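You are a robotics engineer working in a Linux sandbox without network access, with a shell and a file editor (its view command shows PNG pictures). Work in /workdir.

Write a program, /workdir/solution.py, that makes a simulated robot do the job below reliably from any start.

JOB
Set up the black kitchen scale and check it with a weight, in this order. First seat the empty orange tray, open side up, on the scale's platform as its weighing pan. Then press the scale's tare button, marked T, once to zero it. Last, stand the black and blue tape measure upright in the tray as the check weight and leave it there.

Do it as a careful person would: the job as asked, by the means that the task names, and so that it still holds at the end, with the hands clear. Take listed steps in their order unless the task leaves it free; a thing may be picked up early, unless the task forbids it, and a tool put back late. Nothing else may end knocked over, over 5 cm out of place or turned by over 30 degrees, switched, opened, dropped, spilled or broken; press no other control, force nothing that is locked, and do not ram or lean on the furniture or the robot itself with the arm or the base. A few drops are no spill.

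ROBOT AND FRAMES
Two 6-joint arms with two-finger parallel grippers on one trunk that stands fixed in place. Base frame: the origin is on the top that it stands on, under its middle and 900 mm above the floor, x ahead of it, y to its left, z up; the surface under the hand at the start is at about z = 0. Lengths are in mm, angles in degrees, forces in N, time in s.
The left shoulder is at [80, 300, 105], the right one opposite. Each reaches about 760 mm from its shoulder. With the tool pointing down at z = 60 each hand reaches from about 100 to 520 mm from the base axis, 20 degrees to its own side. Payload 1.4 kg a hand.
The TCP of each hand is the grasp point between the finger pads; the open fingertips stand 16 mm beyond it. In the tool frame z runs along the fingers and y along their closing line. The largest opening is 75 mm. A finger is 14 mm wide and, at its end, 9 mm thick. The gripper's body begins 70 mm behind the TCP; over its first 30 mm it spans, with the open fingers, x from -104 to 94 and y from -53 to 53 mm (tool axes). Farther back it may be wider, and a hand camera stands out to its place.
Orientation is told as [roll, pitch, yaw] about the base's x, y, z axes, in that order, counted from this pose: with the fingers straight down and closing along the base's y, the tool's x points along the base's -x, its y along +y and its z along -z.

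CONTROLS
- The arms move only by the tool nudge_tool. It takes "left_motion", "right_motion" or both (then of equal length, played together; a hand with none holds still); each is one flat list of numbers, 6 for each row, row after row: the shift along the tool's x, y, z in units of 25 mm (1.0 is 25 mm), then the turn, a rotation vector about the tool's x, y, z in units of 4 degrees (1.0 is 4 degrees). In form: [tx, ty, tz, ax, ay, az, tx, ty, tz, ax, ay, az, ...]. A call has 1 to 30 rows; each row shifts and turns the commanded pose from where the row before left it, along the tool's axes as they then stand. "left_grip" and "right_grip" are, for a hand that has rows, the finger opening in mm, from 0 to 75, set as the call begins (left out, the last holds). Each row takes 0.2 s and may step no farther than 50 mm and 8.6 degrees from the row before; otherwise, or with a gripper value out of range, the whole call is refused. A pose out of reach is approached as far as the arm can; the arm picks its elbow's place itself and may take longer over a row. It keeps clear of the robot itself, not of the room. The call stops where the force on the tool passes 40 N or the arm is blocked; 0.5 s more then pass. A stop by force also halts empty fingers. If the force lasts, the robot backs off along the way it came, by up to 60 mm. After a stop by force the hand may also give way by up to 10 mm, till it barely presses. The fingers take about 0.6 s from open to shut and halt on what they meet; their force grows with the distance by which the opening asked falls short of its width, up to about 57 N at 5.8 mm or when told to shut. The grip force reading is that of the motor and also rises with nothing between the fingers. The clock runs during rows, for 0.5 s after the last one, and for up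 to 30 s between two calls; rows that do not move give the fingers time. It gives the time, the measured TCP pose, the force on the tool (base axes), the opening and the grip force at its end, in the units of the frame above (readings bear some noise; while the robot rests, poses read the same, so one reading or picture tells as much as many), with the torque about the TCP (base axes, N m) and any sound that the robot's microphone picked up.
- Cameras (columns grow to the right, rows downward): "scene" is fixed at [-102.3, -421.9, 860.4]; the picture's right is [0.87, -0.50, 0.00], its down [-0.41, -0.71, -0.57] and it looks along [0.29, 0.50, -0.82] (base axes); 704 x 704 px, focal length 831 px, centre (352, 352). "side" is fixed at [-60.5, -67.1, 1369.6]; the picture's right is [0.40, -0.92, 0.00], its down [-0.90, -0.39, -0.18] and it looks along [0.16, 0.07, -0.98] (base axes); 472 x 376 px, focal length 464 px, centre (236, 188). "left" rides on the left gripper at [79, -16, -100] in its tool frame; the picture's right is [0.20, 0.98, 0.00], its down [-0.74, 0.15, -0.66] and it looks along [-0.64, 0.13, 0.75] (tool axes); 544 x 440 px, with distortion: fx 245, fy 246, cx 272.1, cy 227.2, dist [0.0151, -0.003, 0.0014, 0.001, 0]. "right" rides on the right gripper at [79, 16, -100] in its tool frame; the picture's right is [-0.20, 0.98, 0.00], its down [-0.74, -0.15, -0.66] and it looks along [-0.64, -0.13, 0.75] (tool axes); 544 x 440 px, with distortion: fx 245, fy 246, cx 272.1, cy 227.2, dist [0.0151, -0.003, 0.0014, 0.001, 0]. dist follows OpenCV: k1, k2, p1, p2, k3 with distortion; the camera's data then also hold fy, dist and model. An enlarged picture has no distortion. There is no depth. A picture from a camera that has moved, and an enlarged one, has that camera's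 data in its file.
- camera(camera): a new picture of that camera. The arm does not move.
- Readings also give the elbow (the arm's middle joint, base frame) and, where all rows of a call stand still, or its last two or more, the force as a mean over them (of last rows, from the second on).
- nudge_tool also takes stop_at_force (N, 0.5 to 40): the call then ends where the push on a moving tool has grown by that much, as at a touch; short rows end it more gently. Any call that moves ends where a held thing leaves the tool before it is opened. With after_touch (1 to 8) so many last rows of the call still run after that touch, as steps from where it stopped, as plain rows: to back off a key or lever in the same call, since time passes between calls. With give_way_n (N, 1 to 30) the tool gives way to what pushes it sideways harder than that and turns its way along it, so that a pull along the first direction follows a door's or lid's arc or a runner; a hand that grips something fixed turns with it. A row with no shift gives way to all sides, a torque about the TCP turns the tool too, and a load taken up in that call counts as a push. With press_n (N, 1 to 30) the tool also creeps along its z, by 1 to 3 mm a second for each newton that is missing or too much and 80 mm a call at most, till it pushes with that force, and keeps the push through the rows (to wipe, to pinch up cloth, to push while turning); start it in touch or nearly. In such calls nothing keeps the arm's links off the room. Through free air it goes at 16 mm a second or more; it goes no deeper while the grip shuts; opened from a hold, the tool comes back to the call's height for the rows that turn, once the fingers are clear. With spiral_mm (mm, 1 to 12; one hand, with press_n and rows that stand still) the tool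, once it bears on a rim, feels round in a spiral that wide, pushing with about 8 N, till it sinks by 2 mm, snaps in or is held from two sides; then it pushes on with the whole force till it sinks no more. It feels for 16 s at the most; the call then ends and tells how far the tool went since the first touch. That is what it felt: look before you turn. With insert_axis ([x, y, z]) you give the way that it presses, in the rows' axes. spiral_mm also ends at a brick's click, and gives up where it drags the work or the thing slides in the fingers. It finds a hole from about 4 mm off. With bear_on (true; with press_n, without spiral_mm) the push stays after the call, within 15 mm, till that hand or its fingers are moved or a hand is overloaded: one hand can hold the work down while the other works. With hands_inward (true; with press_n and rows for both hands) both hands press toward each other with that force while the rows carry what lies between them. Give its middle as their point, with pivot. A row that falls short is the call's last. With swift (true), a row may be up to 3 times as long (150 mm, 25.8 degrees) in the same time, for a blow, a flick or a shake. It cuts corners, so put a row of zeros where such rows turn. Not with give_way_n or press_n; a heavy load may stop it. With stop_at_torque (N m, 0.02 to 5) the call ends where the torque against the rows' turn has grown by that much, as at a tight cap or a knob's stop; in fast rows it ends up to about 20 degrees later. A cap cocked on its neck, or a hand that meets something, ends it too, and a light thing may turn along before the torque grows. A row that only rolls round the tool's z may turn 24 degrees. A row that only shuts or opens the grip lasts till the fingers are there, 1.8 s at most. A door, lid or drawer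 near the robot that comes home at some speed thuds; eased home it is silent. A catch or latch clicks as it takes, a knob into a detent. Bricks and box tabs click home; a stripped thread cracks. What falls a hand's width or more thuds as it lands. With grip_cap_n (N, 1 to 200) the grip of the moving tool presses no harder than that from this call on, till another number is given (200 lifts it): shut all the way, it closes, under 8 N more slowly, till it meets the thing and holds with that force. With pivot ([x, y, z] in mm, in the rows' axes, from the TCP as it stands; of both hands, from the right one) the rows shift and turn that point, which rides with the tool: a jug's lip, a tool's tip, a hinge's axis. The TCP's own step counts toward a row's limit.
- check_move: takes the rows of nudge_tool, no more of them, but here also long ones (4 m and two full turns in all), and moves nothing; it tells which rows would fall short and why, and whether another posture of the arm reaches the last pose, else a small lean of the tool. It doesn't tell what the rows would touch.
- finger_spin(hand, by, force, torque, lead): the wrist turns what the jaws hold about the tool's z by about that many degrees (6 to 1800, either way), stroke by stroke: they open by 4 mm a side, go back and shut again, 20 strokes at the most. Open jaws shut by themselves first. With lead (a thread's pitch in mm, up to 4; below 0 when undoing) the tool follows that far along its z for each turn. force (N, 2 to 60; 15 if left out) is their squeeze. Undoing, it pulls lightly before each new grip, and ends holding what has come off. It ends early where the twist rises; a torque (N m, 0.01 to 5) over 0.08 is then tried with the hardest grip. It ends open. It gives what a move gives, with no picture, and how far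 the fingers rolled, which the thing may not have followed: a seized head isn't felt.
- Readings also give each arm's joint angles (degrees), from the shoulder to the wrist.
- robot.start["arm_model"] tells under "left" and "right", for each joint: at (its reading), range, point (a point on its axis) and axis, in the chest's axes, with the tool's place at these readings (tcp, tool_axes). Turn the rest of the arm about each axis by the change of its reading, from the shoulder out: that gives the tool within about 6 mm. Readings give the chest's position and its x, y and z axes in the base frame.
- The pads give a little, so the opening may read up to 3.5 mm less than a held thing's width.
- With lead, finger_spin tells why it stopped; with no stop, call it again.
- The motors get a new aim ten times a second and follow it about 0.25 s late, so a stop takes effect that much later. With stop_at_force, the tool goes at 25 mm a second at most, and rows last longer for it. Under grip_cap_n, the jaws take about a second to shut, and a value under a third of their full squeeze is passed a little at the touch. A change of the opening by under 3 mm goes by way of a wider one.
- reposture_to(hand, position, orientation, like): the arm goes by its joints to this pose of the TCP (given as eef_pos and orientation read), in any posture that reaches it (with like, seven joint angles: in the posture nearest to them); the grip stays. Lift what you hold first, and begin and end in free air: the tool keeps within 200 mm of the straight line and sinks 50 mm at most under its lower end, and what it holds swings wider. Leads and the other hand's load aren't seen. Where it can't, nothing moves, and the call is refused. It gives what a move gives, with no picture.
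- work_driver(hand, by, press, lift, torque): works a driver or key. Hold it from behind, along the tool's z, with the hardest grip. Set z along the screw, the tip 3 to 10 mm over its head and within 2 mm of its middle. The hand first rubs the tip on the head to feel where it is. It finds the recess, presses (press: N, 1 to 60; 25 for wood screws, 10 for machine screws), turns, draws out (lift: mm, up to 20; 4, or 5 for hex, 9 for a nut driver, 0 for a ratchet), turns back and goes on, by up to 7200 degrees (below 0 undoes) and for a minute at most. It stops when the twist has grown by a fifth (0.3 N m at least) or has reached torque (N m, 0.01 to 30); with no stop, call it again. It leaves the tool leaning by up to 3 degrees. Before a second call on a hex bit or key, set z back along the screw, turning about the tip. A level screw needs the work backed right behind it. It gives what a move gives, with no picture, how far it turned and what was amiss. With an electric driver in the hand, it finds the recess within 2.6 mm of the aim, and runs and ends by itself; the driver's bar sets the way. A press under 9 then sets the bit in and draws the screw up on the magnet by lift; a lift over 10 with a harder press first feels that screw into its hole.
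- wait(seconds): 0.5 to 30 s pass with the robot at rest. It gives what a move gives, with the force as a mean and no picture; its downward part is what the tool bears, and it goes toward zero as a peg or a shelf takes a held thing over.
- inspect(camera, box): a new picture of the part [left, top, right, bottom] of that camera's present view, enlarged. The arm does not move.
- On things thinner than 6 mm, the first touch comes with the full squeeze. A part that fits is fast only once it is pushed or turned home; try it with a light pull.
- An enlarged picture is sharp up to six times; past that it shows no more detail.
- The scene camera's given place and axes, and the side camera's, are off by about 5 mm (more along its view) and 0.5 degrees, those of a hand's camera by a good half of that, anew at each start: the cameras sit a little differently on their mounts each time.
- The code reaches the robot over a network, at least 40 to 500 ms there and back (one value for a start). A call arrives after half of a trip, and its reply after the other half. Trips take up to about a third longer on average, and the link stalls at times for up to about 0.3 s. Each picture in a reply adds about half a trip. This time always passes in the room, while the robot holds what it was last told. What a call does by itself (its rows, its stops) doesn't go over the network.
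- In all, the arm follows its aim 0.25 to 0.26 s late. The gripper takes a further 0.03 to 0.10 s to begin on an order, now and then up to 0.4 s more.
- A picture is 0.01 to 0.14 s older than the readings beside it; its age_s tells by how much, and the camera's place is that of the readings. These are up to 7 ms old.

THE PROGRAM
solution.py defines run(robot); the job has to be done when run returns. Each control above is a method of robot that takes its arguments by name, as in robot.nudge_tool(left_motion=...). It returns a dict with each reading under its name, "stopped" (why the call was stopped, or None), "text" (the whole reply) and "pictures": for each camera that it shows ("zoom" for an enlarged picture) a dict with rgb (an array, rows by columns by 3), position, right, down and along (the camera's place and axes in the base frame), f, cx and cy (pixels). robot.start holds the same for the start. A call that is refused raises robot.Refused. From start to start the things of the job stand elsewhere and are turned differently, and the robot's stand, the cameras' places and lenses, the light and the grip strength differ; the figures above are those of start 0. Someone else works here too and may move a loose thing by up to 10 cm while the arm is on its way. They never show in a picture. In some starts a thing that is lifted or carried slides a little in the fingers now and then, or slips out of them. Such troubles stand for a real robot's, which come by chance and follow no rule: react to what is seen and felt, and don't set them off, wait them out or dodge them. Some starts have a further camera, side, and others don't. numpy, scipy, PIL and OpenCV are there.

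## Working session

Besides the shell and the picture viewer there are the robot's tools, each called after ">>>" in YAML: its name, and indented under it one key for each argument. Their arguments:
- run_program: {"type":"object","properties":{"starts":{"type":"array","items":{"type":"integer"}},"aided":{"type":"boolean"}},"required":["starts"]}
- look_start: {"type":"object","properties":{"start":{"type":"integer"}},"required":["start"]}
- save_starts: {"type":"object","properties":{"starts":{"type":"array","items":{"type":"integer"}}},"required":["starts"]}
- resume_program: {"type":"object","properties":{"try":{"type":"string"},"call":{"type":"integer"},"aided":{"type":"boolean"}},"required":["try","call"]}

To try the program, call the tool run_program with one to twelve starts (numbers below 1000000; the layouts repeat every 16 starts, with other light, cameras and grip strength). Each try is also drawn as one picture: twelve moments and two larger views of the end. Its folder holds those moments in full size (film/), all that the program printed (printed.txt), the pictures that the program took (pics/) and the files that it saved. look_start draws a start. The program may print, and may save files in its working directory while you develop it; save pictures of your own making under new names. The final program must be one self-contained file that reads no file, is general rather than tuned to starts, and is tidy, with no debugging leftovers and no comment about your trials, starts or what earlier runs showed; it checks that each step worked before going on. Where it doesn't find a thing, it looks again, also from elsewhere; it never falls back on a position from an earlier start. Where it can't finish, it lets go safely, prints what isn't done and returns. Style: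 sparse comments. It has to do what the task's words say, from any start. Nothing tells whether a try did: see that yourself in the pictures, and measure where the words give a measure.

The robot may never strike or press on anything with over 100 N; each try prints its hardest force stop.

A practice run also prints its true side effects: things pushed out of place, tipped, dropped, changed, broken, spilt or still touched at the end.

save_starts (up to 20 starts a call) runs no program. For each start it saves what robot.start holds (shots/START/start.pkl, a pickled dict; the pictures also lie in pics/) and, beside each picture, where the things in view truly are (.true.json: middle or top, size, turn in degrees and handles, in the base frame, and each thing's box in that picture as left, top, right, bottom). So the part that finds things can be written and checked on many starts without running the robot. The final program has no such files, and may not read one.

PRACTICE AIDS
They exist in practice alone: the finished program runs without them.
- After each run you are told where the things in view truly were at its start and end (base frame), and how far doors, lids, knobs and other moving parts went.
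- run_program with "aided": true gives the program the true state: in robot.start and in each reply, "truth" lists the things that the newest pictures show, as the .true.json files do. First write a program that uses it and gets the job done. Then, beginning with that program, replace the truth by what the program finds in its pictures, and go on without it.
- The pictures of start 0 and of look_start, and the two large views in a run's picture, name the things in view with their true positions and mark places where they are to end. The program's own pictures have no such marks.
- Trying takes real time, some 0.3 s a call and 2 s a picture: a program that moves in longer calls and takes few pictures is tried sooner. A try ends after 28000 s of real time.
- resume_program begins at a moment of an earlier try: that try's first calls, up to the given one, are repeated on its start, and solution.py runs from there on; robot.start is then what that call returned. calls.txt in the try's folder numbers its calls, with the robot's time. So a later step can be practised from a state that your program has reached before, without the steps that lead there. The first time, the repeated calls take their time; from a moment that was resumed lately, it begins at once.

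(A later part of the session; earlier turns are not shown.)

View /workdir/tmp/a.png

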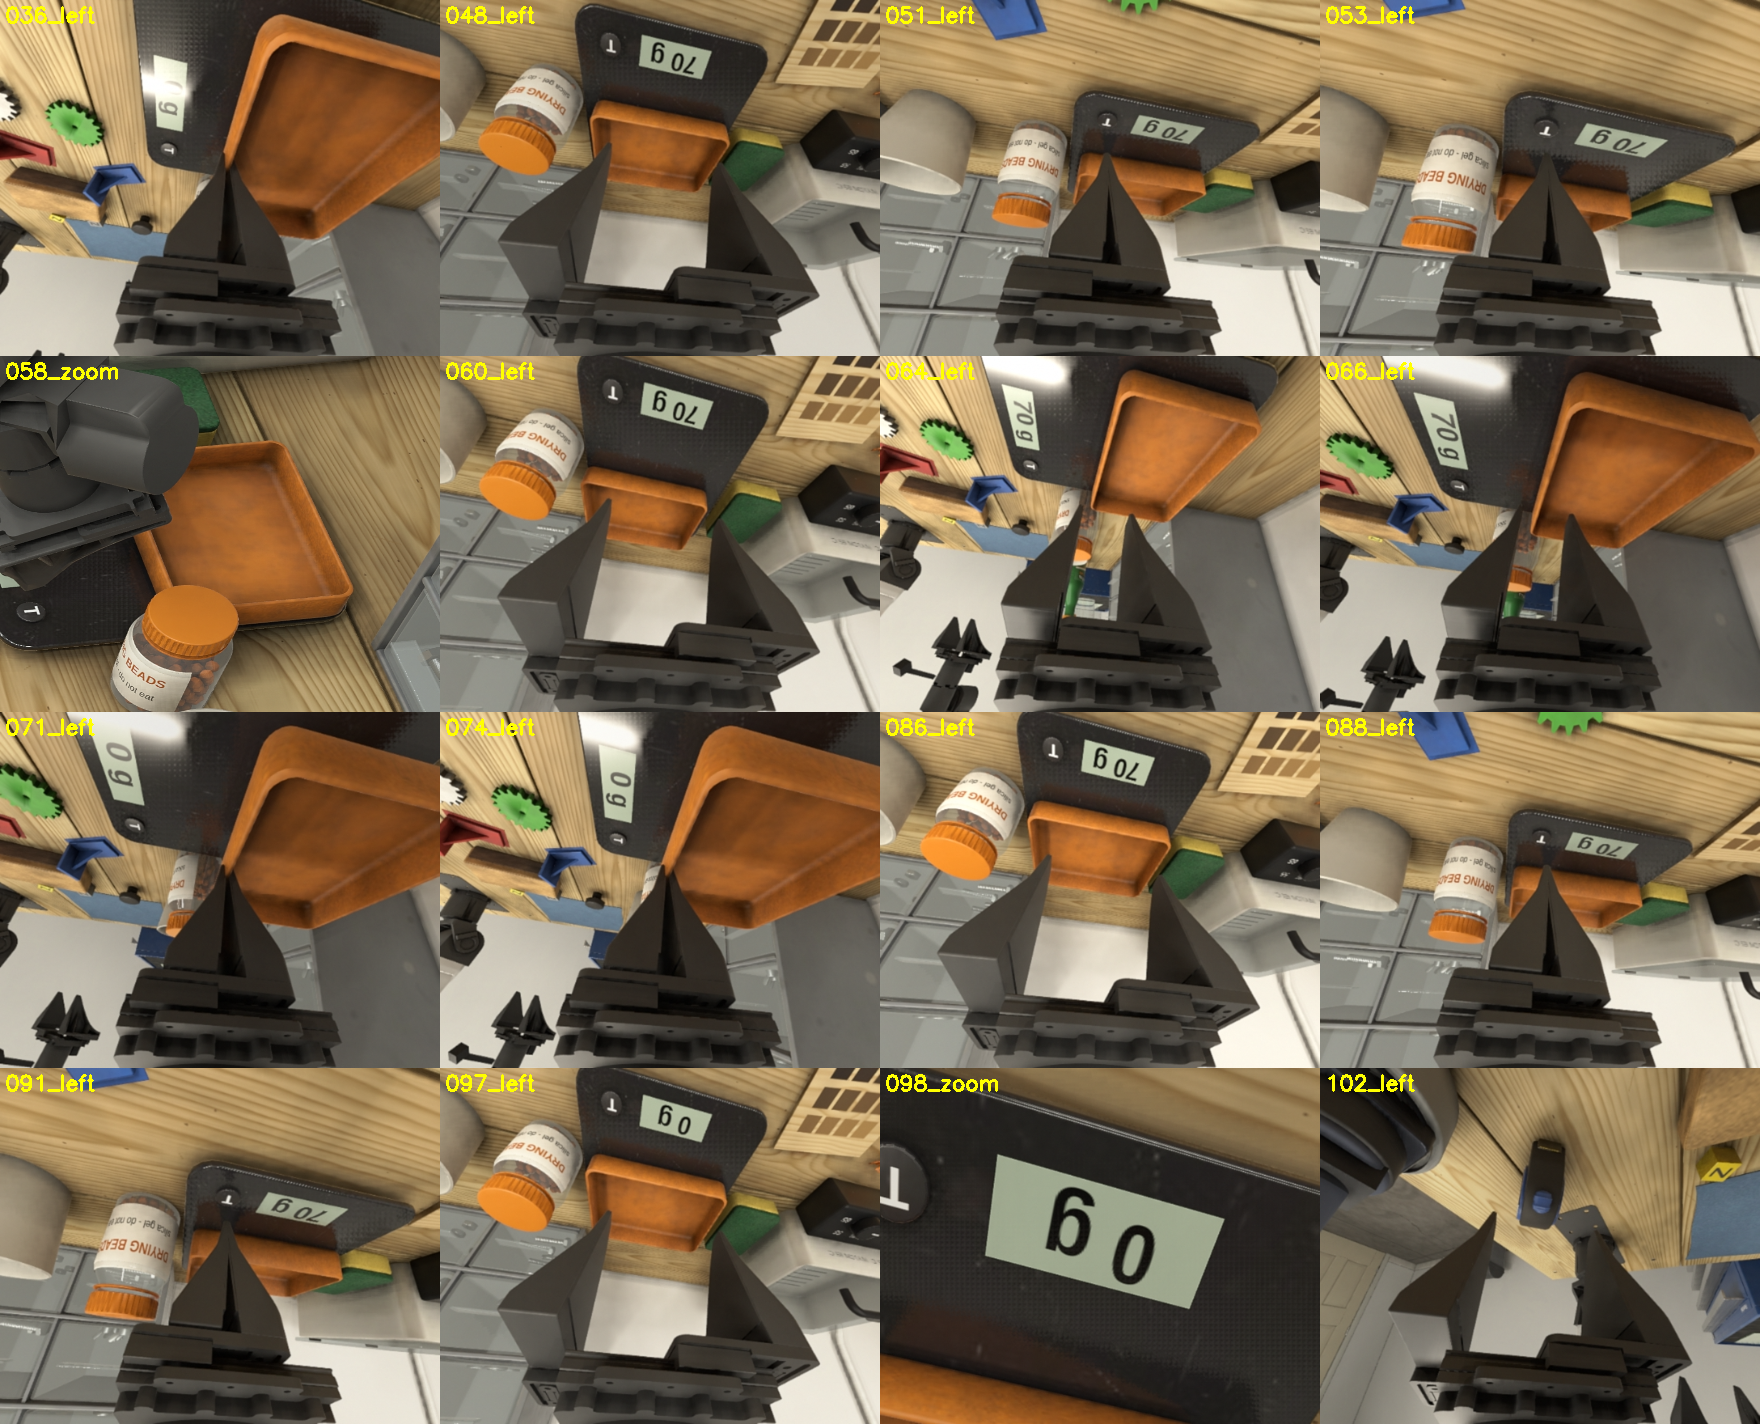

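>>> run_program:
  starts: [16004,32005,48006,112007,160008,240009,320010,400011,560012,640013,800014,960015]

```text
start 16004: the program ran to its end; ended at 178 s after 75 calls; force stops 0; side effects: none; picture: runs/056_start16004/film.png
truly, at the start (base frame, mm): printed tray middle [190.0, 109.0, 15.0], turned 0.0 degrees; kitchen scale pan top [448.0, 70.0, 18.0], turned -90.0 degrees; kitchen scale tare button middle [344.0, 15.0, 19.0], slid to -0.0 (shut 0.0, open 2.0); tape measure middle [26.0, -139.0, 33.0], turned -18.0 degrees; dryer heat dial middle [382.0, 300.0, 57.0], turned to 0.0 degrees (shut 0.0, open 180.0); printed block middle [400.0, -250.0, 18.0], turned -90.0 degrees; printed cup middle [400.0, -150.0, 38.0], turned -90.0 degrees; failed print middle [320.0, 303.0, 9.0], turned -90.0 degrees; printed knob middle [300.0, -175.0, 13.0], turned 132.0 degrees; glass cleaner bottle middle [430.0, -370.0, 112.0], turned 110.0 degrees; dryer lid middle [533.0, 360.0, 98.0], turned to -0.0 degrees (shut 0.0, open 100.0); dryer start button middle [385.0, 430.0, 53.0], slid to -0.0 (shut 0.0, open 2.0); spool dryer middle [509.0, 360.0, 46.0], turned -90.0 degrees; sponge middle [460.0, 198.0, 16.0]; lid middle [410.0, -50.0, 94.0], turned -90.0 degrees; scorched coaster middle [300.0, 215.0, 3.0], turned -82.0 degrees
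truly, at the end (base frame, mm): printed tray middle [448.0, 73.0, 33.0], turned -90.0 degrees; kitchen scale pan top [448.0, 70.0, 18.0], turned -90.0 degrees; kitchen scale tare button middle [344.0, 15.0, 19.0], slid to -0.0 (shut 0.0, open 2.0); tape measure middle [449.0, 76.0, 55.0], turned 14.0 degrees; pair of laser goggles middle [249.0, 414.0, 25.0], turned -86.0 degrees; plywood coaster middle [175.0, 530.0, 3.0], turned -87.0 degrees; engraver mains cord middle [272.0, 611.0, 21.0]; cleaning cloth middle [248.0, -322.0, 1.0]; clip lever middle [337.0, 499.0, 10.0], turned to -0.0 degrees (shut 0.0, open 35.0); binder clip middle [334.0, 497.0, 5.0], turned -60.0 degrees; dryer start button middle [385.0, 430.0, 53.0], slid to -0.0 (shut 0.0, open 2.0); clip lever middle [151.0, 287.0, 10.0], turned to -0.0 degrees (shut 0.0, open 35.0); glue stick cap middle [180.0, 230.0, 79.0], turned -90.0 degrees; binder clip middle [151.0, 284.0, 5.0], turned 10.0 degrees; glass cleaner bottle middle [430.0, -370.0, 112.0], turned 110.0 degrees; glue stick middle [180.0, 230.0, 39.0], turned -90.0 degrees
truly, parts that move: kitchen scale tare button slides from 0 (shut) to 2 (open) mm: -0 at the start, -0 to -0 on the way, -0 at the end; dryer heat dial turns from 0 (shut) to 180 (open) degrees: 0 at the start, 0 to 0 on the way, 0 at the end; dryer lid turns from 0 (shut) to 100 (open) degrees: -0 at the start, -0 to -0 on the way, -0 at the end; dryer start button slides from 0 (shut) to 2 (open) mm: -0 at the start, -0 to -0 on the way, -0 at the end; clip lever turns from 0 (shut) to 35 (open) degrees: -0 at the start, -0 to -0 on the way, -0 at the end; clip lever turns from 0 (shut) to 35 (open) degrees: -0 at the start, -0 to -0 on the way, -0 at the end;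 engraver power switch turns from -12 (shut) to 12 (open) degrees: -12 at the start, -12 to -12 on the way, -12 at the end; clip lever turns from 0 (shut) to 35 (open) degrees: -0 at the start, -0 to -0 on the way, -0 at the end
Done.

start 32005: the program ran to its end; ended at 181 s after 86 calls; force stops 0; side effects: none; picture: runs/056_start32005/film.png
truly, at the start (base frame, mm): printed tray middle [240.0, 109.0, 15.0], turned 0.0 degrees; kitchen scale pan top [498.0, 70.0, 18.0], turned -90.0 degrees; kitchen scale tare button middle [394.0, 15.0, 19.0], slid to -0.0 (shut 0.0, open 2.0); tape measure middle [72.0, -76.0, 33.0], turned -18.0 degrees; dryer heat dial middle [432.0, 300.0, 57.0], turned to 0.0 degrees (shut 0.0, open 180.0); failed print middle [370.0, 303.0, 9.0], turned -90.0 degrees; printed knob middle [350.0, -175.0, 13.0], turned 132.0 degrees; printed block middle [450.0, -250.0, 18.0], turned -90.0 degrees; printed cup middle [450.0, -150.0, 38.0], turned -90.0 degrees; dryer start button middle [435.0, 430.0, 53.0], slid to -0.0 (shut 0.0, open 2.0); scorched coaster middle [350.0, 215.0, 3.0], turned -82.0 degrees; glass cleaner bottle middle [480.0, -370.0, 112.0], turned 110.0 degrees; printed cube middle [270.0, -185.0, 10.0], turned 95.0 degrees; spool dryer middle [559.0, 360.0, 46.0], turned -90.0 degrees; sponge middle [510.0, 198.0, 16.0]; cleaning cloth middle [298.0, -322.0, 1.0]
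truly, at the end (base frame, mm): printed tray middle [500.0, 73.0, 33.0], turned -90.0 degrees; kitchen scale pan top [498.0, 70.0, 18.0], turned -90.0 degrees; kitchen scale tare button middle [394.0, 15.0, 19.0], slid to -0.0 (shut 0.0, open 2.0); tape measure middle [501.0, 72.0, 55.0], turned -16.0 degrees; pair of laser goggles middle [299.0, 414.0, 25.0], turned -86.0 degrees; plywood coaster middle [225.0, 530.0, 3.0], turned -87.0 degrees; clip lever middle [201.0, 287.0, 10.0], turned to -0.0 degrees (shut 0.0, open 35.0); cleaning cloth middle [298.0, -322.0, 1.0]; glue stick cap middle [230.0, 230.0, 79.0], turned -90.0 degrees; binder clip middle [201.0, 284.0, 5.0], turned 10.0 degrees; engraver mains cord middle [322.0, 611.0, 21.0]; clip lever middle [387.0, 499.0, 10.0], turned to -0.0 degrees (shut 0.0, open 35.0); engraver power switch middle [237.0, 705.0, 52.0], turned to -12.0 degrees (shut -12.0, open 12.0); glue stick middle [230.0, 230.0, 39.0], turned -90.0 degrees; binder clip middle [384.0, 497.0, 5.0], turned -60.0 degrees; dryer start button middle [435.0, 430.0, 53.0], slid to -0.0 (shut 0.0, open 2.0)
truly, parts that move: kitchen scale tare button slides from 0 (shut) to 2 (open) mm: -0 at the start, -0 to -0 on the way, -0 at the end; dryer heat dial turns from 0 (shut) to 180 (open) degrees: 0 at the start, 0 to 0 on the way, 0 at the end; dryer start button slides from 0 (shut) to 2 (open) mm: -0 at the start, -0 to -0 on the way, -0 at the end; glass cleaner bottle trigger turns from 0 (shut) to 20 (open) degrees: -0 at the start, -0 to -0 on the way, -0 at the end; clip lever turns from 0 (shut) to 35 (open) degrees: -0 at the start, -0 to -0 on the way, -0 at the end; engraver power switch turns from -12 (shut) to 12 (open) degrees: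 -12 at the start, -12 to -12 on the way, -12 at the end; clip lever turns from 0 (shut) to 35 (open) degrees: -0 at the start, -0 to -0 on the way, -0 at the end; clip lever turns from 0 (shut) to 35 (open) degrees: -0 at the start, -0 to -0 on the way, -0 at the end
Done.

start 48006: the program ran to its end; ended at 143 s after 72 calls; force stops 0; side effects: none; picture: runs/056_start48006/film.png
truly, at the start (base frame, mm): printed tray middle [240.0, 109.0, 15.0], turned 0.0 degrees; kitchen scale pan top [498.0, 70.0, 18.0], turned -90.0 degrees; kitchen scale tare button middle [394.0, 15.0, 19.0], slid to -0.0 (shut 0.0, open 2.0); tape measure middle [71.0, -109.0, 33.0], turned -177.0 degrees; dryer heat dial middle [432.0, 300.0, 57.0], turned to 0.0 degrees (shut 0.0, open 180.0); failed print middle [370.0, 303.0, 9.0], turned -90.0 degrees; printed knob middle [350.0, -175.0, 13.0], turned 132.0 degrees; printed block middle [450.0, -250.0, 18.0], turned -90.0 degrees; printed cup middle [450.0, -150.0, 38.0], turned -90.0 degrees; dryer start button middle [435.0, 430.0, 53.0], slid to -0.0 (shut 0.0, open 2.0); scorched coaster middle [350.0, 215.0, 3.0], turned -82.0 degrees; printed cube middle [270.0, -185.0, 10.0], turned 95.0 degrees; glass cleaner bottle middle [480.0, -370.0, 112.0], turned 110.0 degrees; lid middle [460.0, -50.0, 94.0], turned -90.0 degrees; glue stick cap middle [230.0, 230.0, 79.0], turned -90.0 degrees; cleaning cloth middle [298.0, -322.0, 1.0]
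truly, at the end (base frame, mm): printed tray middle [502.0, 72.0, 33.0], turned -90.0 degrees; kitchen scale pan top [498.0, 70.0, 18.0], turned -90.0 degrees; kitchen scale tare button middle [394.0, 15.0, 19.0], slid to -0.0 (shut 0.0, open 2.0); tape measure middle [502.0, 72.0, 55.0], turned -15.0 degrees; pair of laser goggles middle [299.0, 414.0, 25.0], turned -86.0 degrees; plywood coaster middle [225.0, 530.0, 3.0], turned -87.0 degrees; clip lever middle [201.0, 287.0, 10.0], turned to -0.0 degrees (shut 0.0, open 35.0); engraver mains cord middle [322.0, 611.0, 21.0]; binder clip middle [201.0, 284.0, 5.0], turned 10.0 degrees; glue stick cap middle [230.0, 230.0, 79.0], turned -90.0 degrees; cleaning cloth middle [298.0, -322.0, 1.0]; engraver power switch middle [237.0, 705.0, 52.0], turned to -12.0 degrees (shut -12.0, open 12.0); clip lever middle [387.0, 499.0, 10.0], turned to -0.0 degrees (shut 0.0, open 35.0); binder clip middle [384.0, 497.0, 5.0], turned -60.0 degrees; glue stick middle [230.0, 230.0, 39.0], turned -90.0 degrees; dryer start button middle [435.0, 430.0, 53.0], slid to -0.0 (shut 0.0, open 2.0)
truly, parts that move: kitchen scale tare button slides from 0 (shut) to 2 (open) mm: -0 at the start, -0 to -0 on the way, -0 at the end; dryer heat dial turns from 0 (shut) to 180 (open) degrees: 0 at the start, 0 to 0 on the way, 0 at the end; dryer start button slides from 0 (shut) to 2 (open) mm: -0 at the start, -0 to -0 on the way, -0 at the end; glass cleaner bottle trigger turns from 0 (shut) to 20 (open) degrees: -0 at the start, -0 to -0 on the way, -0 at the end; clip lever turns from 0 (shut) to 35 (open) degrees: -0 at the start, -0 to -0 on the way, -0 at the end; engraver power switch turns from -12 (shut) to 12 (open) degrees: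 -12 at the start, -12 to -12 on the way, -12 at the end; clip lever turns from 0 (shut) to 35 (open) degrees: -0 at the start, -0 to -0 on the way, -0 at the end; clip lever turns from 0 (shut) to 35 (open) degrees: -0 at the start, -0 to -0 on the way, -0 at the end
Done.

start 112007: the program ran to its end; ended at 434 s after 156 calls; force stops 0; side effects: none; picture: runs/056_start112007/film.png
truly, at the start (base frame, mm): printed tray middle [212.0, -369.0, 15.0], turned -177.0 degrees; kitchen scale pan top [498.0, -430.0, 18.0], turned -90.0 degrees; kitchen scale tare button middle [394.0, -485.0, 19.0], slid to -0.0 (shut 0.0, open 2.0); tape measure middle [-10.0, -550.0, 33.0], turned 166.0 degrees; engraver start button middle [238.0, 270.0, 53.0], slid to -0.0 (shut 0.0, open 2.0); printed bracket middle [220.0, -545.0, 20.0], turned -16.0 degrees; laser head middle [441.0, 265.0, 147.0], slid to -0.0 (shut 0.0, open 310.0); engraver power switch middle [237.0, 205.0, 52.0], turned to -12.0 degrees (shut -12.0, open 12.0); printed gear middle [220.0, -475.0, 4.0], turned -90.0 degrees; sanding block middle [240.0, -620.0, 15.0], turned -10.0 degrees; printed cube middle [210.0, -685.0, 10.0], turned 58.0 degrees; printed gear middle [295.0, -490.0, 4.0], turned -53.0 degrees; printed bracket middle [325.0, -565.0, 20.0], turned 21.0 degrees; engraver gantry middle [452.0, 436.0, 117.0], slid to -0.0 (shut -80.0, open 110.0); printed cube middle [270.0, -685.0, 10.0], turned 95.0 degrees; engraver mains cord middle [322.0, 111.0, 21.0]
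truly, at the end (base frame, mm): printed tray middle [500.0, -429.0, 33.0], turned 89.0 degrees; kitchen scale pan top [498.0, -430.0, 18.0], turned -90.0 degrees; kitchen scale tare button middle [394.0, -485.0, 19.0], slid to -0.0 (shut 0.0, open 2.0); tape measure middle [484.0, -430.0, 55.0], turned -92.0 degrees; printed gear middle [220.0, -475.0, 4.0], turned -90.0 degrees; printed bracket middle [220.0, -545.0, 20.0], turned -16.0 degrees; printed gear middle [295.0, -490.0, 4.0], turned -53.0 degrees; sanding block middle [240.0, -620.0, 15.0], turned -10.0 degrees; glue stick cap middle [230.0, -270.0, 79.0], turned -90.0 degrees; printed bracket middle [325.0, -565.0, 20.0], turned 21.0 degrees; engraver start button middle [238.0, 270.0, 53.0], slid to -0.0 (shut 0.0, open 2.0); glue stick middle [230.0, -270.0, 39.0], turned -90.0 degrees; printed cube middle [210.0, -685.0, 10.0], turned 58.0 degrees; engraver gantry middle [452.0, 436.0, 117.0], slid to -0.0 (shut -80.0, open 110.0); printed cube middle [270.0, -685.0, 10.0], turned 95.0 degrees; lid middle [460.0, -550.0, 94.0], turned -90.0 degrees
truly, parts that move: kitchen scale tare button slides from 0 (shut) to 2 (open) mm: -0 at the start, -0 to -0 on the way, -0 at the end; engraver start button slides from 0 (shut) to 2 (open) mm: -0 at the start, -0 to -0 on the way, -0 at the end; laser head slides from 0 (shut) to 310 (open) mm: -0 at the start, -0 to -0 on the way, -0 at the end; engraver power switch turns from -12 (shut) to 12 (open) degrees: -12 at the start, -12 to -12 on the way, -12 at the end; engraver gantry slides from -80 (shut) to 110 (open) mm: -0 at the start, -0 to -0 on the way, -0 at the end; dryer heat dial turns from 0 (shut) to 180 (open) degrees: 0 at the start, 0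 to 0 on the way, 0 at the end; clip lever turns from 0 (shut) to 35 (open) degrees: -0 at the start, -0 to -0 on the way, -0 at the end
Setback: the tape measure slipped out of the fingers.
Setback: the tape measure slipped out of the fingers.
Setback: the right hand fell short.
Setback: the tape measure is not where it was.
Done.

start 160008: the program ran to its end; ended at 172 s after 75 calls; force stops 0; side effects: none; picture: runs/056_start160008/film.png
truly, at the start (base frame, mm): printed tray middle [240.0, 109.0, 15.0], turned 0.0 degrees; kitchen scale pan top [498.0, 70.0, 18.0], turned -90.0 degrees; kitchen scale tare button middle [394.0, 15.0, 19.0], slid to -0.0 (shut 0.0, open 2.0); tape measure middle [106.0, -31.0, 33.0], turned -161.0 degrees; dryer heat dial middle [432.0, 300.0, 57.0], turned to 0.0 degrees (shut 0.0, open 180.0); failed print middle [370.0, 303.0, 9.0], turned -90.0 degrees; printed knob middle [350.0, -175.0, 13.0], turned 132.0 degrees; printed block middle [450.0, -250.0, 18.0], turned -90.0 degrees; printed cup middle [450.0, -150.0, 38.0], turned -90.0 degrees; dryer start button middle [435.0, 430.0, 53.0], slid to -0.0 (shut 0.0, open 2.0); scorched coaster middle [350.0, 215.0, 3.0], turned -82.0 degrees; printed cube middle [270.0, -185.0, 10.0], turned 95.0 degrees; glass cleaner bottle middle [480.0, -370.0, 112.0], turned 110.0 degrees; lid middle [460.0, -50.0, 94.0], turned -90.0 degrees; glue stick cap middle [230.0, 230.0, 79.0], turned -90.0 degrees; sponge middle [510.0, 198.0, 16.0]
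truly, at the end (base frame, mm): printed tray middle [500.0, 68.0, 33.0], turned 90.0 degrees; kitchen scale pan top [498.0, 70.0, 18.0], turned -90.0 degrees; kitchen scale tare button middle [394.0, 15.0, 19.0], slid to -0.0 (shut 0.0, open 2.0); tape measure middle [505.0, 68.0, 55.0], turned -16.0 degrees; pair of laser goggles middle [299.0, 414.0, 25.0], turned -86.0 degrees; clip lever middle [201.0, 287.0, 10.0], turned to -0.0 degrees (shut 0.0, open 35.0); glue stick cap middle [230.0, 230.0, 79.0], turned -90.0 degrees; cleaning cloth middle [298.0, -322.0, 1.0]; failed print middle [370.0, 303.0, 9.0], turned -90.0 degrees; glass cleaner bottle trigger middle [490.0, -399.0, 180.0], turned to -0.0 degrees (shut 0.0, open 20.0); dryer heat dial middle [432.0, 300.0, 57.0], turned to 0.0 degrees (shut 0.0, open 180.0); glass cleaner bottle middle [480.0, -370.0, 112.0], turned 110.0 degrees; printed cube middle [210.0, -185.0, 10.0], turned 58.0 degrees; printed cube middle [270.0, -185.0, 10.0], turned 95.0 degrees; scorched coaster middle [350.0, 216.0, 3.0], turned -83.0 degrees; printed knob middle [350.0, -175.0, 13.0], turned 132.0 degrees
truly, parts that move: kitchen scale tare button slides from 0 (shut) to 2 (open) mm: -0 at the start, -0 to -0 on the way, -0 at the end; dryer heat dial turns from 0 (shut) to 180 (open) degrees: 0 at the start, 0 to 0 on the way, 0 at the end; dryer start button slides from 0 (shut) to 2 (open) mm: -0 at the start, -0 to -0 on the way, -0 at the end; glass cleaner bottle trigger turns from 0 (shut) to 20 (open) degrees: -0 at the start, -0 to -0 on the way, -0 at the end; clip lever turns from 0 (shut) to 35 (open) degrees: -0 at the start, -0 to -0 on the way, -0 at the end; clip lever turns from 0 (shut) to 35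 (open) degrees: -0 at the start, -0 to -0 on the way, -0 at the end; clip lever turns from 0 (shut) to 35 (open) degrees: -0 at the start, -0 to -0 on the way, -0 at the end; dryer lid turns from 0 (shut) to 100 (open) degrees: -0 at the start, -0 to -0 on the way, -0 at the end
Done.

start 240009: the program ran to its end; ended at 346 s after 134 calls; force stops 0; side effects: none; picture: runs/056_start240009/film.png
truly, at the start (base frame, mm): printed tray middle [240.0, 59.0, 15.0], turned 0.0 degrees; kitchen scale pan top [498.0, 20.0, 18.0], turned -90.0 degrees; kitchen scale tare button middle [394.0, -35.0, 19.0], slid to -0.0 (shut 0.0, open 2.0); tape measure middle [113.0, 44.0, 33.0], turned 2.0 degrees; dryer heat dial middle [432.0, 250.0, 57.0], turned to 0.0 degrees (shut 0.0, open 180.0); dryer start button middle [435.0, 380.0, 53.0], slid to -0.0 (shut 0.0, open 2.0); printed block middle [450.0, -300.0, 18.0], turned -90.0 degrees; failed print middle [370.0, 253.0, 9.0], turned -90.0 degrees; printed knob middle [350.0, -225.0, 13.0], turned 132.0 degrees; glass cleaner bottle middle [480.0, -420.0, 112.0], turned 110.0 degrees; printed cup middle [450.0, -200.0, 38.0], turned -90.0 degrees; cleaning cloth middle [298.0, -372.0, 1.0]; spool dryer middle [559.0, 310.0, 46.0], turned -90.0 degrees; glass cleaner bottle trigger middle [490.0, -449.0, 180.0], turned to -0.0 degrees (shut 0.0, open 20.0); printed cube middle [270.0, -235.0, 10.0], turned 95.0 degrees; pair of laser goggles middle [299.0, 364.0, 25.0], turned -86.0 degrees
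truly, at the end (base frame, mm): printed tray middle [498.0, 21.0, 33.0], turned -90.0 degrees; kitchen scale pan top [498.0, 20.0, 18.0], turned -90.0 degrees; kitchen scale tare button middle [394.0, -35.0, 19.0], slid to -0.0 (shut 0.0, open 2.0); tape measure middle [498.0, 25.0, 55.0], turned 60.0 degrees; plywood coaster middle [225.0, 480.0, 3.0], turned -87.0 degrees; pair of laser goggles middle [299.0, 364.0, 25.0], turned -86.0 degrees; engraver mains cord middle [322.0, 561.0, 21.0]; cleaning cloth middle [298.0, -372.0, 1.0]; clip lever middle [387.0, 449.0, 10.0], turned to -0.0 degrees (shut 0.0, open 35.0); binder clip middle [384.0, 447.0, 5.0], turned -60.0 degrees; clip lever middle [201.0, 237.0, 10.0], turned to -0.0 degrees (shut 0.0, open 35.0); printed cube middle [210.0, -235.0, 10.0], turned 58.0 degrees; dryer start button middle [435.0, 380.0, 53.0], slid to -0.0 (shut 0.0, open 2.0); glue stick cap middle [230.0, 180.0, 79.0], turned -90.0 degrees; printed cube middle [270.0, -235.0, 10.0], turned 95.0 degrees; glass cleaner bottle trigger middle [490.0, -449.0, 180.0], turned to -0.0 degrees (shut 0.0, open 20.0)
truly, parts that move: kitchen scale tare button slides from 0 (shut) to 2 (open) mm: -0 at the start, -0 to -0 on the way, -0 at the end; dryer heat dial turns from 0 (shut) to 180 (open) degrees: 0 at the start, 0 to 0 on the way, 0 at the end; dryer start button slides from 0 (shut) to 2 (open) mm: -0 at the start, -0 to -0 on the way, -0 at the end; glass cleaner bottle trigger turns from 0 (shut) to 20 (open) degrees: -0 at the start, -0 to -0 on the way, -0 at the end; engraver power switch turns from -12 (shut) to 12 (open) degrees: -12 at the start, -12 to -12 on the way, -12 at the end; clip lever turns from 0 (shut) to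 35 (open) degrees: -0 at the start, -0 to -0 on the way, -0 at the end; clip lever turns from 0 (shut) to 35 (open) degrees: -0 at the start, -0 to -0 on the way, -0 at the end; dryer lid turns from 0 (shut) to 100 (open) degrees: -0 at the start, -0 to -0 on the way, -0 at the end
Setback: the tape measure slipped out of the fingers.
Setback: the tape measure slipped out of the fingers.
Setback: the tape measure slipped out of the fingers.
Done.

start 320010: the program ran to its end; ended at 154 s after 74 calls; force stops 0; side effects: none; picture: runs/056_start320010/film.png
truly, at the start (base frame, mm): printed tray middle [240.0, 109.0, 15.0], turned 0.0 degrees; kitchen scale pan top [498.0, 70.0, 18.0], turned -90.0 degrees; kitchen scale tare button middle [394.0, 15.0, 19.0], slid to -0.0 (shut 0.0, open 2.0); tape measure middle [82.0, -119.0, 33.0], turned 27.0 degrees; dryer heat dial middle [432.0, 300.0, 57.0], turned to 0.0 degrees (shut 0.0, open 180.0); failed print middle [370.0, 303.0, 9.0], turned -90.0 degrees; printed knob middle [350.0, -175.0, 13.0], turned 132.0 degrees; printed block middle [450.0, -250.0, 18.0], turned -90.0 degrees; printed cup middle [450.0, -150.0, 38.0], turned -90.0 degrees; scorched coaster middle [350.0, 215.0, 3.0], turned -82.0 degrees; dryer start button middle [435.0, 430.0, 53.0], slid to -0.0 (shut 0.0, open 2.0); glass cleaner bottle middle [480.0, -370.0, 112.0], turned 110.0 degrees; printed cube middle [270.0, -185.0, 10.0], turned 95.0 degrees; sponge middle [510.0, 198.0, 16.0]; spool dryer middle [559.0, 360.0, 46.0], turned -90.0 degrees; glue stick cap middle [230.0, 230.0, 79.0], turned -90.0 degrees
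truly, at the end (base frame, mm): printed tray middle [499.0, 70.0, 33.0], turned -91.0 degrees; kitchen scale pan top [498.0, 70.0, 18.0], turned -90.0 degrees; kitchen scale tare button middle [394.0, 15.0, 19.0], slid to -0.0 (shut 0.0, open 2.0); tape measure middle [505.0, 67.0, 55.0], turned 163.0 degrees; pair of laser goggles middle [299.0, 414.0, 25.0], turned -86.0 degrees; plywood coaster middle [225.0, 530.0, 3.0], turned -87.0 degrees; clip lever middle [201.0, 287.0, 10.0], turned to -0.0 degrees (shut 0.0, open 35.0); engraver mains cord middle [322.0, 611.0, 21.0]; binder clip middle [201.0, 284.0, 5.0], turned 10.0 degrees; glue stick cap middle [230.0, 230.0, 79.0], turned -90.0 degrees; cleaning cloth middle [298.0, -322.0, 1.0]; clip lever middle [387.0, 499.0, 10.0], turned to -0.0 degrees (shut 0.0, open 35.0); binder clip middle [384.0, 497.0, 5.0], turned -60.0 degrees; dryer start button middle [435.0, 430.0, 53.0], slid to -0.0 (shut 0.0, open 2.0); glue stick middle [230.0, 230.0, 39.0], turned -90.0 degrees; failed print middle [370.0, 303.0, 9.0], turned -90.0 degrees
truly, parts that move: kitchen scale tare button slides from 0 (shut) to 2 (open) mm: -0 at the start, -0 to -0 on the way, -0 at the end; dryer heat dial turns from 0 (shut) to 180 (open) degrees: 0 at the start, 0 to 0 on the way, 0 at the end; dryer start button slides from 0 (shut) to 2 (open) mm: -0 at the start, -0 to -0 on the way, -0 at the end; glass cleaner bottle trigger turns from 0 (shut) to 20 (open) degrees: -0 at the start, -0 to -0 on the way, -0 at the end; clip lever turns from 0 (shut) to 35 (open) degrees: -0 at the start, -0 to -0 on the way, -0 at the end; clip lever turns from 0 (shut) to 35 (open) degrees: -0 at the start, -0 to -0 on the way, -0 at the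 end; engraver power switch turns from -12 (shut) to 12 (open) degrees: -12 at the start, -12 to -12 on the way, -12 at the end; clip lever turns from 0 (shut) to 35 (open) degrees: -0 at the start, -0 to -0 on the way, -0 at the end
Done.

start 400011: the program ran to its end; ended at 196 s after 85 calls; force stops 0; side effects: none; picture: runs/056_start400011/film.png
truly, at the start (base frame, mm): printed tray middle [240.0, 159.0, 15.0], turned 0.0 degrees; kitchen scale pan top [498.0, 120.0, 18.0], turned -90.0 degrees; kitchen scale tare button middle [394.0, 65.0, 19.0], slid to -0.0 (shut 0.0, open 2.0); tape measure middle [83.0, -7.0, 33.0], turned -84.0 degrees; dryer heat dial middle [432.0, 350.0, 57.0], turned to 0.0 degrees (shut 0.0, open 180.0); failed print middle [370.0, 353.0, 9.0], turned -90.0 degrees; scorched coaster middle [350.0, 265.0, 3.0], turned -82.0 degrees; cleaning cloth middle [298.0, -272.0, 1.0]; sponge middle [510.0, 248.0, 16.0]; glue stick cap middle [230.0, 280.0, 79.0], turned -90.0 degrees; glass cleaner bottle middle [480.0, -320.0, 112.0], turned 110.0 degrees; glue stick middle [230.0, 280.0, 39.0], turned -90.0 degrees; dryer start button middle [435.0, 480.0, 53.0], slid to -0.0 (shut 0.0, open 2.0); spool dryer middle [559.0, 410.0, 46.0], turned -90.0 degrees; printed cube middle [270.0, -135.0, 10.0], turned 95.0 degrees; printed block middle [450.0, -200.0, 18.0], turned -90.0 degrees
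truly, at the end (base frame, mm): printed tray middle [503.0, 118.0, 33.0], turned -91.0 degrees; kitchen scale pan top [498.0, 120.0, 18.0], turned -90.0 degrees; kitchen scale tare button middle [394.0, 65.0, 19.0], slid to -0.0 (shut 0.0, open 2.0); tape measure middle [508.0, 116.0, 55.0], turned 0.0 degrees; pair of laser goggles middle [299.0, 464.0, 25.0], turned -86.0 degrees; glue stick cap middle [230.0, 280.0, 79.0], turned -90.0 degrees; clip lever middle [201.0, 337.0, 10.0], turned to -0.0 degrees (shut 0.0, open 35.0); plywood coaster middle [225.0, 580.0, 3.0], turned -87.0 degrees; binder clip middle [201.0, 334.0, 5.0], turned 10.0 degrees; glue stick middle [230.0, 280.0, 39.0], turned -90.0 degrees; failed print middle [370.0, 353.0, 9.0], turned -90.0 degrees; dryer start button middle [435.0, 480.0, 53.0], slid to -0.0 (shut 0.0, open 2.0); clip lever middle [387.0, 549.0, 10.0], turned to -0.0 degrees (shut 0.0, open 35.0); binder clip middle [384.0, 547.0, 5.0], turned -60.0 degrees; dryer heat dial middle [432.0, 350.0, 57.0], turned to 0.0 degrees (shut 0.0, open 180.0); engraver mains cord middle [322.0, 661.0, 21.0]
truly, parts that move: kitchen scale tare button slides from 0 (shut) to 2 (open) mm: -0 at the start, -0 to -0 on the way, -0 at the end; dryer heat dial turns from 0 (shut) to 180 (open) degrees: 0 at the start, 0 to 0 on the way, 0 at the end; dryer start button slides from 0 (shut) to 2 (open) mm: -0 at the start, -0 to -0 on the way, -0 at the end; clip lever turns from 0 (shut) to 35 (open) degrees: -0 at the start, -0 to -0 on the way, -0 at the end; clip lever turns from 0 (shut) to 35 (open) degrees: -0 at the start, -0 to -0 on the way, -0 at the end; clip lever turns from 0 (shut) to 35 (open) degrees: -0 at the start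, -0 to -0 on the way, -0 at the end; dryer lid turns from 0 (shut) to 100 (open) degrees: -0 at the start, -0 to -0 on the way, -0 at the end; middle left small parts cabinet drawer slides from 0 (shut) to 125 (open) mm: 0 at the start, 0 to 0 on the way, 0 at the end
Done.

start 560012: the program ran to its end; ended at 158 s after 75 calls; force stops 0; side effects: none; picture: runs/056_start560012/film.png
truly, at the start (base frame, mm): printed tray middle [240.0, 159.0, 15.0], turned 0.0 degrees; kitchen scale pan top [498.0, 120.0, 18.0], turned -90.0 degrees; kitchen scale tare button middle [394.0, 65.0, 19.0], slid to -0.0 (shut 0.0, open 2.0); tape measure middle [25.0, 124.0, 33.0], turned -41.0 degrees; dryer heat dial middle [432.0, 350.0, 57.0], turned to 0.0 degrees (shut 0.0, open 180.0); failed print middle [370.0, 353.0, 9.0], turned -90.0 degrees; scorched coaster middle [350.0, 265.0, 3.0], turned -82.0 degrees; cleaning cloth middle [298.0, -272.0, 1.0]; sponge middle [510.0, 248.0, 16.0]; glue stick cap middle [230.0, 280.0, 79.0], turned -90.0 degrees; glass cleaner bottle middle [480.0, -320.0, 112.0], turned 110.0 degrees; glue stick middle [230.0, 280.0, 39.0], turned -90.0 degrees; dryer start button middle [435.0, 480.0, 53.0], slid to -0.0 (shut 0.0, open 2.0); spool dryer middle [559.0, 410.0, 46.0], turned -90.0 degrees; printed cube middle [270.0, -135.0, 10.0], turned 95.0 degrees; printed block middle [450.0, -200.0, 18.0], turned -90.0 degrees
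truly, at the end (base frame, mm): printed tray middle [497.0, 120.0, 33.0], turned -90.0 degrees; kitchen scale pan top [498.0, 120.0, 18.0], turned -90.0 degrees; kitchen scale tare button middle [394.0, 65.0, 19.0], slid to -0.0 (shut 0.0, open 2.0); tape measure middle [502.0, 119.0, 55.0], turned 15.0 degrees; pair of laser goggles middle [299.0, 464.0, 25.0], turned -86.0 degrees; glue stick cap middle [230.0, 280.0, 79.0], turned -90.0 degrees; plywood coaster middle [225.0, 580.0, 3.0], turned -87.0 degrees; clip lever middle [201.0, 337.0, 10.0], turned to -0.0 degrees (shut 0.0, open 35.0); glue stick middle [230.0, 280.0, 39.0], turned -90.0 degrees; clip lever middle [387.0, 549.0, 10.0], turned to -0.0 degrees (shut 0.0, open 35.0); dryer start button middle [435.0, 480.0, 53.0], slid to -0.0 (shut 0.0, open 2.0); failed print middle [370.0, 353.0, 9.0], turned -90.0 degrees; binder clip middle [384.0, 547.0, 5.0], turned -60.0 degrees; engraver mains cord middle [322.0, 661.0, 21.0]; cleaning cloth middle [298.0, -272.0, 1.0]; dryer heat dial middle [432.0, 350.0, 57.0], turned to 0.0 degrees (shut 0.0, open 180.0)
truly, parts that move: kitchen scale tare button slides from 0 (shut) to 2 (open) mm: -0 at the start, -0 to -0 on the way, -0 at the end; dryer heat dial turns from 0 (shut) to 180 (open) degrees: 0 at the start, 0 to 0 on the way, 0 at the end; dryer start button slides from 0 (shut) to 2 (open) mm: -0 at the start, -0 to -0 on the way, -0 at the end; clip lever turns from 0 (shut) to 35 (open) degrees: -0 at the start, -0 to -0 on the way, -0 at the end; clip lever turns from 0 (shut) to 35 (open) degrees: -0 at the start, -0 to -0 on the way, -0 at the end; clip lever turns from 0 (shut) to 35 (open) degrees: -0 at the start, -0 to -0 on the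 way, -0 at the end; dryer lid turns from 0 (shut) to 100 (open) degrees: -0 at the start, -0 to -0 on the way, -0 at the end; glass cleaner bottle trigger turns from 0 (shut) to 20 (open) degrees: -0 at the start, -0 to -0 on the way, -0 at the end
Done.

start 640013: the program ran to its end; ended at 157 s after 73 calls; force stops 0; side effects: none; picture: runs/056_start640013/film.png
truly, at the start (base frame, mm): printed tray middle [240.0, 109.0, 15.0], turned 0.0 degrees; kitchen scale pan top [498.0, 70.0, 18.0], turned -90.0 degrees; kitchen scale tare button middle [394.0, 15.0, 19.0], slid to -0.0 (shut 0.0, open 2.0); tape measure middle [81.0, -111.0, 33.0], turned 0.0 degrees; dryer heat dial middle [432.0, 300.0, 57.0], turned to 0.0 degrees (shut 0.0, open 180.0); failed print middle [370.0, 303.0, 9.0], turned -90.0 degrees; printed knob middle [350.0, -175.0, 13.0], turned 132.0 degrees; printed block middle [450.0, -250.0, 18.0], turned -90.0 degrees; printed cup middle [450.0, -150.0, 38.0], turned -90.0 degrees; scorched coaster middle [350.0, 215.0, 3.0], turned -82.0 degrees; dryer start button middle [435.0, 430.0, 53.0], slid to -0.0 (shut 0.0, open 2.0); glass cleaner bottle middle [480.0, -370.0, 112.0], turned 110.0 degrees; printed cube middle [270.0, -185.0, 10.0], turned 95.0 degrees; sponge middle [510.0, 198.0, 16.0]; cleaning cloth middle [298.0, -322.0, 1.0]; glue stick cap middle [230.0, 230.0, 79.0], turned -90.0 degrees
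truly, at the end (base frame, mm): printed tray middle [501.0, 72.0, 33.0], turned -90.0 degrees; kitchen scale pan top [498.0, 70.0, 18.0], turned -90.0 degrees; kitchen scale tare button middle [394.0, 15.0, 19.0], slid to -0.0 (shut 0.0, open 2.0); tape measure middle [501.0, 71.0, 55.0], turned -16.0 degrees; pair of laser goggles middle [299.0, 414.0, 25.0], turned -86.0 degrees; plywood coaster middle [225.0, 530.0, 3.0], turned -87.0 degrees; cleaning cloth middle [298.0, -322.0, 1.0]; engraver mains cord middle [322.0, 611.0, 21.0]; clip lever middle [201.0, 287.0, 10.0], turned to -0.0 degrees (shut 0.0, open 35.0); binder clip middle [201.0, 284.0, 5.0], turned 10.0 degrees; glue stick cap middle [230.0, 230.0, 79.0], turned -90.0 degrees; clip lever middle [387.0, 499.0, 10.0], turned to -0.0 degrees (shut 0.0, open 35.0); binder clip middle [384.0, 497.0, 5.0], turned -60.0 degrees; dryer start button middle [435.0, 430.0, 53.0], slid to -0.0 (shut 0.0, open 2.0); glue stick middle [230.0, 230.0, 39.0], turned -90.0 degrees; glass cleaner bottle trigger middle [490.0, -399.0, 180.0], turned to -0.0 degrees (shut 0.0, open 20.0)
truly, parts that move: kitchen scale tare button slides from 0 (shut) to 2 (open) mm: -0 at the start, -0 to -0 on the way, -0 at the end; dryer heat dial turns from 0 (shut) to 180 (open) degrees: 0 at the start, 0 to 0 on the way, 0 at the end; dryer start button slides from 0 (shut) to 2 (open) mm: -0 at the start, -0 to -0 on the way, -0 at the end; glass cleaner bottle trigger turns from 0 (shut) to 20 (open) degrees: -0 at the start, -0 to -0 on the way, -0 at the end; clip lever turns from 0 (shut) to 35 (open) degrees: -0 at the start, -0 to -0 on the way, -0 at the end; clip lever turns from 0 (shut) to 35 (open) degrees: -0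 at the start, -0 to -0 on the way, -0 at the end; engraver power switch turns from -12 (shut) to 12 (open) degrees: -12 at the start, -12 to -12 on the way, -12 at the end; clip lever turns from 0 (shut) to 35 (open) degrees: -0 at the start, -0 to -0 on the way, -0 at the end
Done.

start 800014: the program ran to its end; ended at 174 s after 78 calls; force stops 0; side effects: none; picture: runs/056_start800014/film.png
truly, at the start (base frame, mm): printed tray middle [190.0, 59.0, 15.0], turned 0.0 degrees; kitchen scale pan top [448.0, 20.0, 18.0], turned -90.0 degrees; kitchen scale tare button middle [344.0, -35.0, 19.0], slid to -0.0 (shut 0.0, open 2.0); tape measure middle [17.0, -113.0, 33.0], turned 73.0 degrees; dryer heat dial middle [382.0, 250.0, 57.0], turned to 0.0 degrees (shut 0.0, open 180.0); printed cup middle [400.0, -200.0, 38.0], turned -90.0 degrees; dryer start button middle [385.0, 380.0, 53.0], slid to -0.0 (shut 0.0, open 2.0); lid middle [410.0, -100.0, 94.0], turned -90.0 degrees; printed block middle [400.0, -300.0, 18.0], turned -90.0 degrees; dryer lid middle [533.0, 310.0, 98.0], turned to -0.0 degrees (shut 0.0, open 100.0); printed knob middle [300.0, -225.0, 13.0], turned 132.0 degrees; spool dryer middle [509.0, 310.0, 46.0], turned -90.0 degrees; bead jar middle [410.0, -100.0, 49.0], turned -90.0 degrees; failed print middle [320.0, 253.0, 9.0], turned -90.0 degrees; bolt middle [576.0, -262.0, 119.0], turned -83.0 degrees; sponge middle [460.0, 148.0, 16.0]
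truly, at the end (base frame, mm): printed tray middle [449.0, 25.0, 33.0], turned -90.0 degrees; kitchen scale pan top [448.0, 20.0, 18.0], turned -90.0 degrees; kitchen scale tare button middle [344.0, -35.0, 19.0], slid to -0.0 (shut 0.0, open 2.0); tape measure middle [454.0, 28.0, 55.0], turned 14.0 degrees; plywood coaster middle [175.0, 480.0, 3.0], turned -87.0 degrees; pair of laser goggles middle [249.0, 364.0, 25.0], turned -86.0 degrees; engraver mains cord middle [272.0, 561.0, 21.0]; cleaning cloth middle [248.0, -372.0, 1.0]; glass cleaner bottle trigger middle [440.0, -449.0, 180.0], turned to -0.0 degrees (shut 0.0, open 20.0); clip lever middle [337.0, 449.0, 10.0], turned to -0.0 degrees (shut 0.0, open 35.0); binder clip middle [334.0, 447.0, 5.0], turned -60.0 degrees; glass cleaner bottle middle [430.0, -420.0, 112.0], turned 110.0 degrees; dryer start button middle [385.0, 380.0, 53.0], slid to -0.0 (shut 0.0, open 2.0); engraver plug middle [420.0, 548.0, 48.0], turned -90.0 degrees; printed cube middle [160.0, -235.0, 10.0], turned 58.0 degrees; printed cube middle [220.0, -235.0, 10.0], turned 95.0 degrees
truly, parts that move: kitchen scale tare button slides from 0 (shut) to 2 (open) mm: -0 at the start, -0 to -0 on the way, -0 at the end; dryer heat dial turns from 0 (shut) to 180 (open) degrees: 0 at the start, 0 to 0 on the way, 0 at the end; dryer start button slides from 0 (shut) to 2 (open) mm: -0 at the start, -0 to -0 on the way, -0 at the end; dryer lid turns from 0 (shut) to 100 (open) degrees: -0 at the start, -0 to -0 on the way, -0 at the end; engraver power switch turns from -12 (shut) to 12 (open) degrees: -12 at the start, -12 to -12 on the way, -12 at the end; clip lever turns from 0 (shut) to 35 (open) degrees: -0 at the start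, -0 to -0 on the way, -0 at the end; glass cleaner bottle trigger turns from 0 (shut) to 20 (open) degrees: -0 at the start, -0 to -0 on the way, -0 at the end; engraver start button slides from 0 (shut) to 2 (open) mm: -0 at the start, -0 to -0 on the way, -0 at the end
Done.

start 960015: the program ran to its end; ended at 166 s after 78 calls; force stops 0; side effects: none; picture: runs/056_start960015/film.png
truly, at the start (base frame, mm): printed tray middle [240.0, 59.0, 15.0], turned 0.0 degrees; kitchen scale pan top [498.0, 20.0, 18.0], turned -90.0 degrees; kitchen scale tare button middle [394.0, -35.0, 19.0], slid to -0.0 (shut 0.0, open 2.0); tape measure middle [10.0, -120.0, 33.0], turned -180.0 degrees; dryer heat dial middle [432.0, 250.0, 57.0], turned to 0.0 degrees (shut 0.0, open 180.0); dryer start button middle [435.0, 380.0, 53.0], slid to -0.0 (shut 0.0, open 2.0); printed block middle [450.0, -300.0, 18.0], turned -90.0 degrees; failed print middle [370.0, 253.0, 9.0], turned -90.0 degrees; printed knob middle [350.0, -225.0, 13.0], turned 132.0 degrees; glass cleaner bottle middle [480.0, -420.0, 112.0], turned 110.0 degrees; printed cup middle [450.0, -200.0, 38.0], turned -90.0 degrees; spool dryer middle [559.0, 310.0, 46.0], turned -90.0 degrees; cleaning cloth middle [298.0, -372.0, 1.0]; glass cleaner bottle trigger middle [490.0, -449.0, 180.0], turned to -0.0 degrees (shut 0.0, open 20.0); pair of laser goggles middle [299.0, 364.0, 25.0], turned -86.0 degrees; scorched coaster middle [350.0, 165.0, 3.0], turned -82.0 degrees
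truly, at the end (base frame, mm): printed tray middle [502.0, 18.0, 33.0], turned -90.0 degrees; kitchen scale pan top [498.0, 20.0, 18.0], turned -90.0 degrees; kitchen scale tare button middle [394.0, -35.0, 19.0], slid to -0.0 (shut 0.0, open 2.0); tape measure middle [511.0, 19.0, 55.0], turned -17.0 degrees; plywood coaster middle [225.0, 480.0, 3.0], turned -87.0 degrees; pair of laser goggles middle [299.0, 364.0, 25.0], turned -86.0 degrees; engraver power switch middle [237.0, 655.0, 52.0], turned to -12.0 degrees (shut -12.0, open 12.0); engraver mains cord middle [322.0, 561.0, 21.0]; cleaning cloth middle [298.0, -372.0, 1.0]; clip lever middle [387.0, 449.0, 10.0], turned to -0.0 degrees (shut 0.0, open 35.0); binder clip middle [384.0, 447.0, 5.0], turned -60.0 degrees; dryer start button middle [435.0, 380.0, 53.0], slid to -0.0 (shut 0.0, open 2.0); clip lever middle [201.0, 237.0, 10.0], turned to -0.0 degrees (shut 0.0, open 35.0); binder clip middle [201.0, 234.0, 5.0], turned 10.0 degrees; printed cube middle [210.0, -235.0, 10.0], turned 58.0 degrees; glue stick cap middle [230.0, 180.0, 79.0], turned -90.0 degrees
truly, parts that move: kitchen scale tare button slides from 0 (shut) to 2 (open) mm: -0 at the start, -0 to -0 on the way, -0 at the end; dryer heat dial turns from 0 (shut) to 180 (open) degrees: 0 at the start, 0 to 0 on the way, 0 at the end; dryer start button slides from 0 (shut) to 2 (open) mm: -0 at the start, -0 to -0 on the way, -0 at the end; glass cleaner bottle trigger turns from 0 (shut) to 20 (open) degrees: -0 at the start, -0 to -0 on the way, -0 at the end; engraver power switch turns from -12 (shut) to 12 (open) degrees: -12 at the start, -12 to -12 on the way, -12 at the end; clip lever turns from 0 (shut) to 35 (open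) degrees: -0 at the start, -0 to -0 on the way, -0 at the end; clip lever turns from 0 (shut) to 35 (open) degrees: -0 at the start, -0 to -0 on the way, -0 at the end; engraver start button slides from 0 (shut) to 2 (open) mm: -0 at the start, -0 to -0 on the way, -0 at the end
Done.
```

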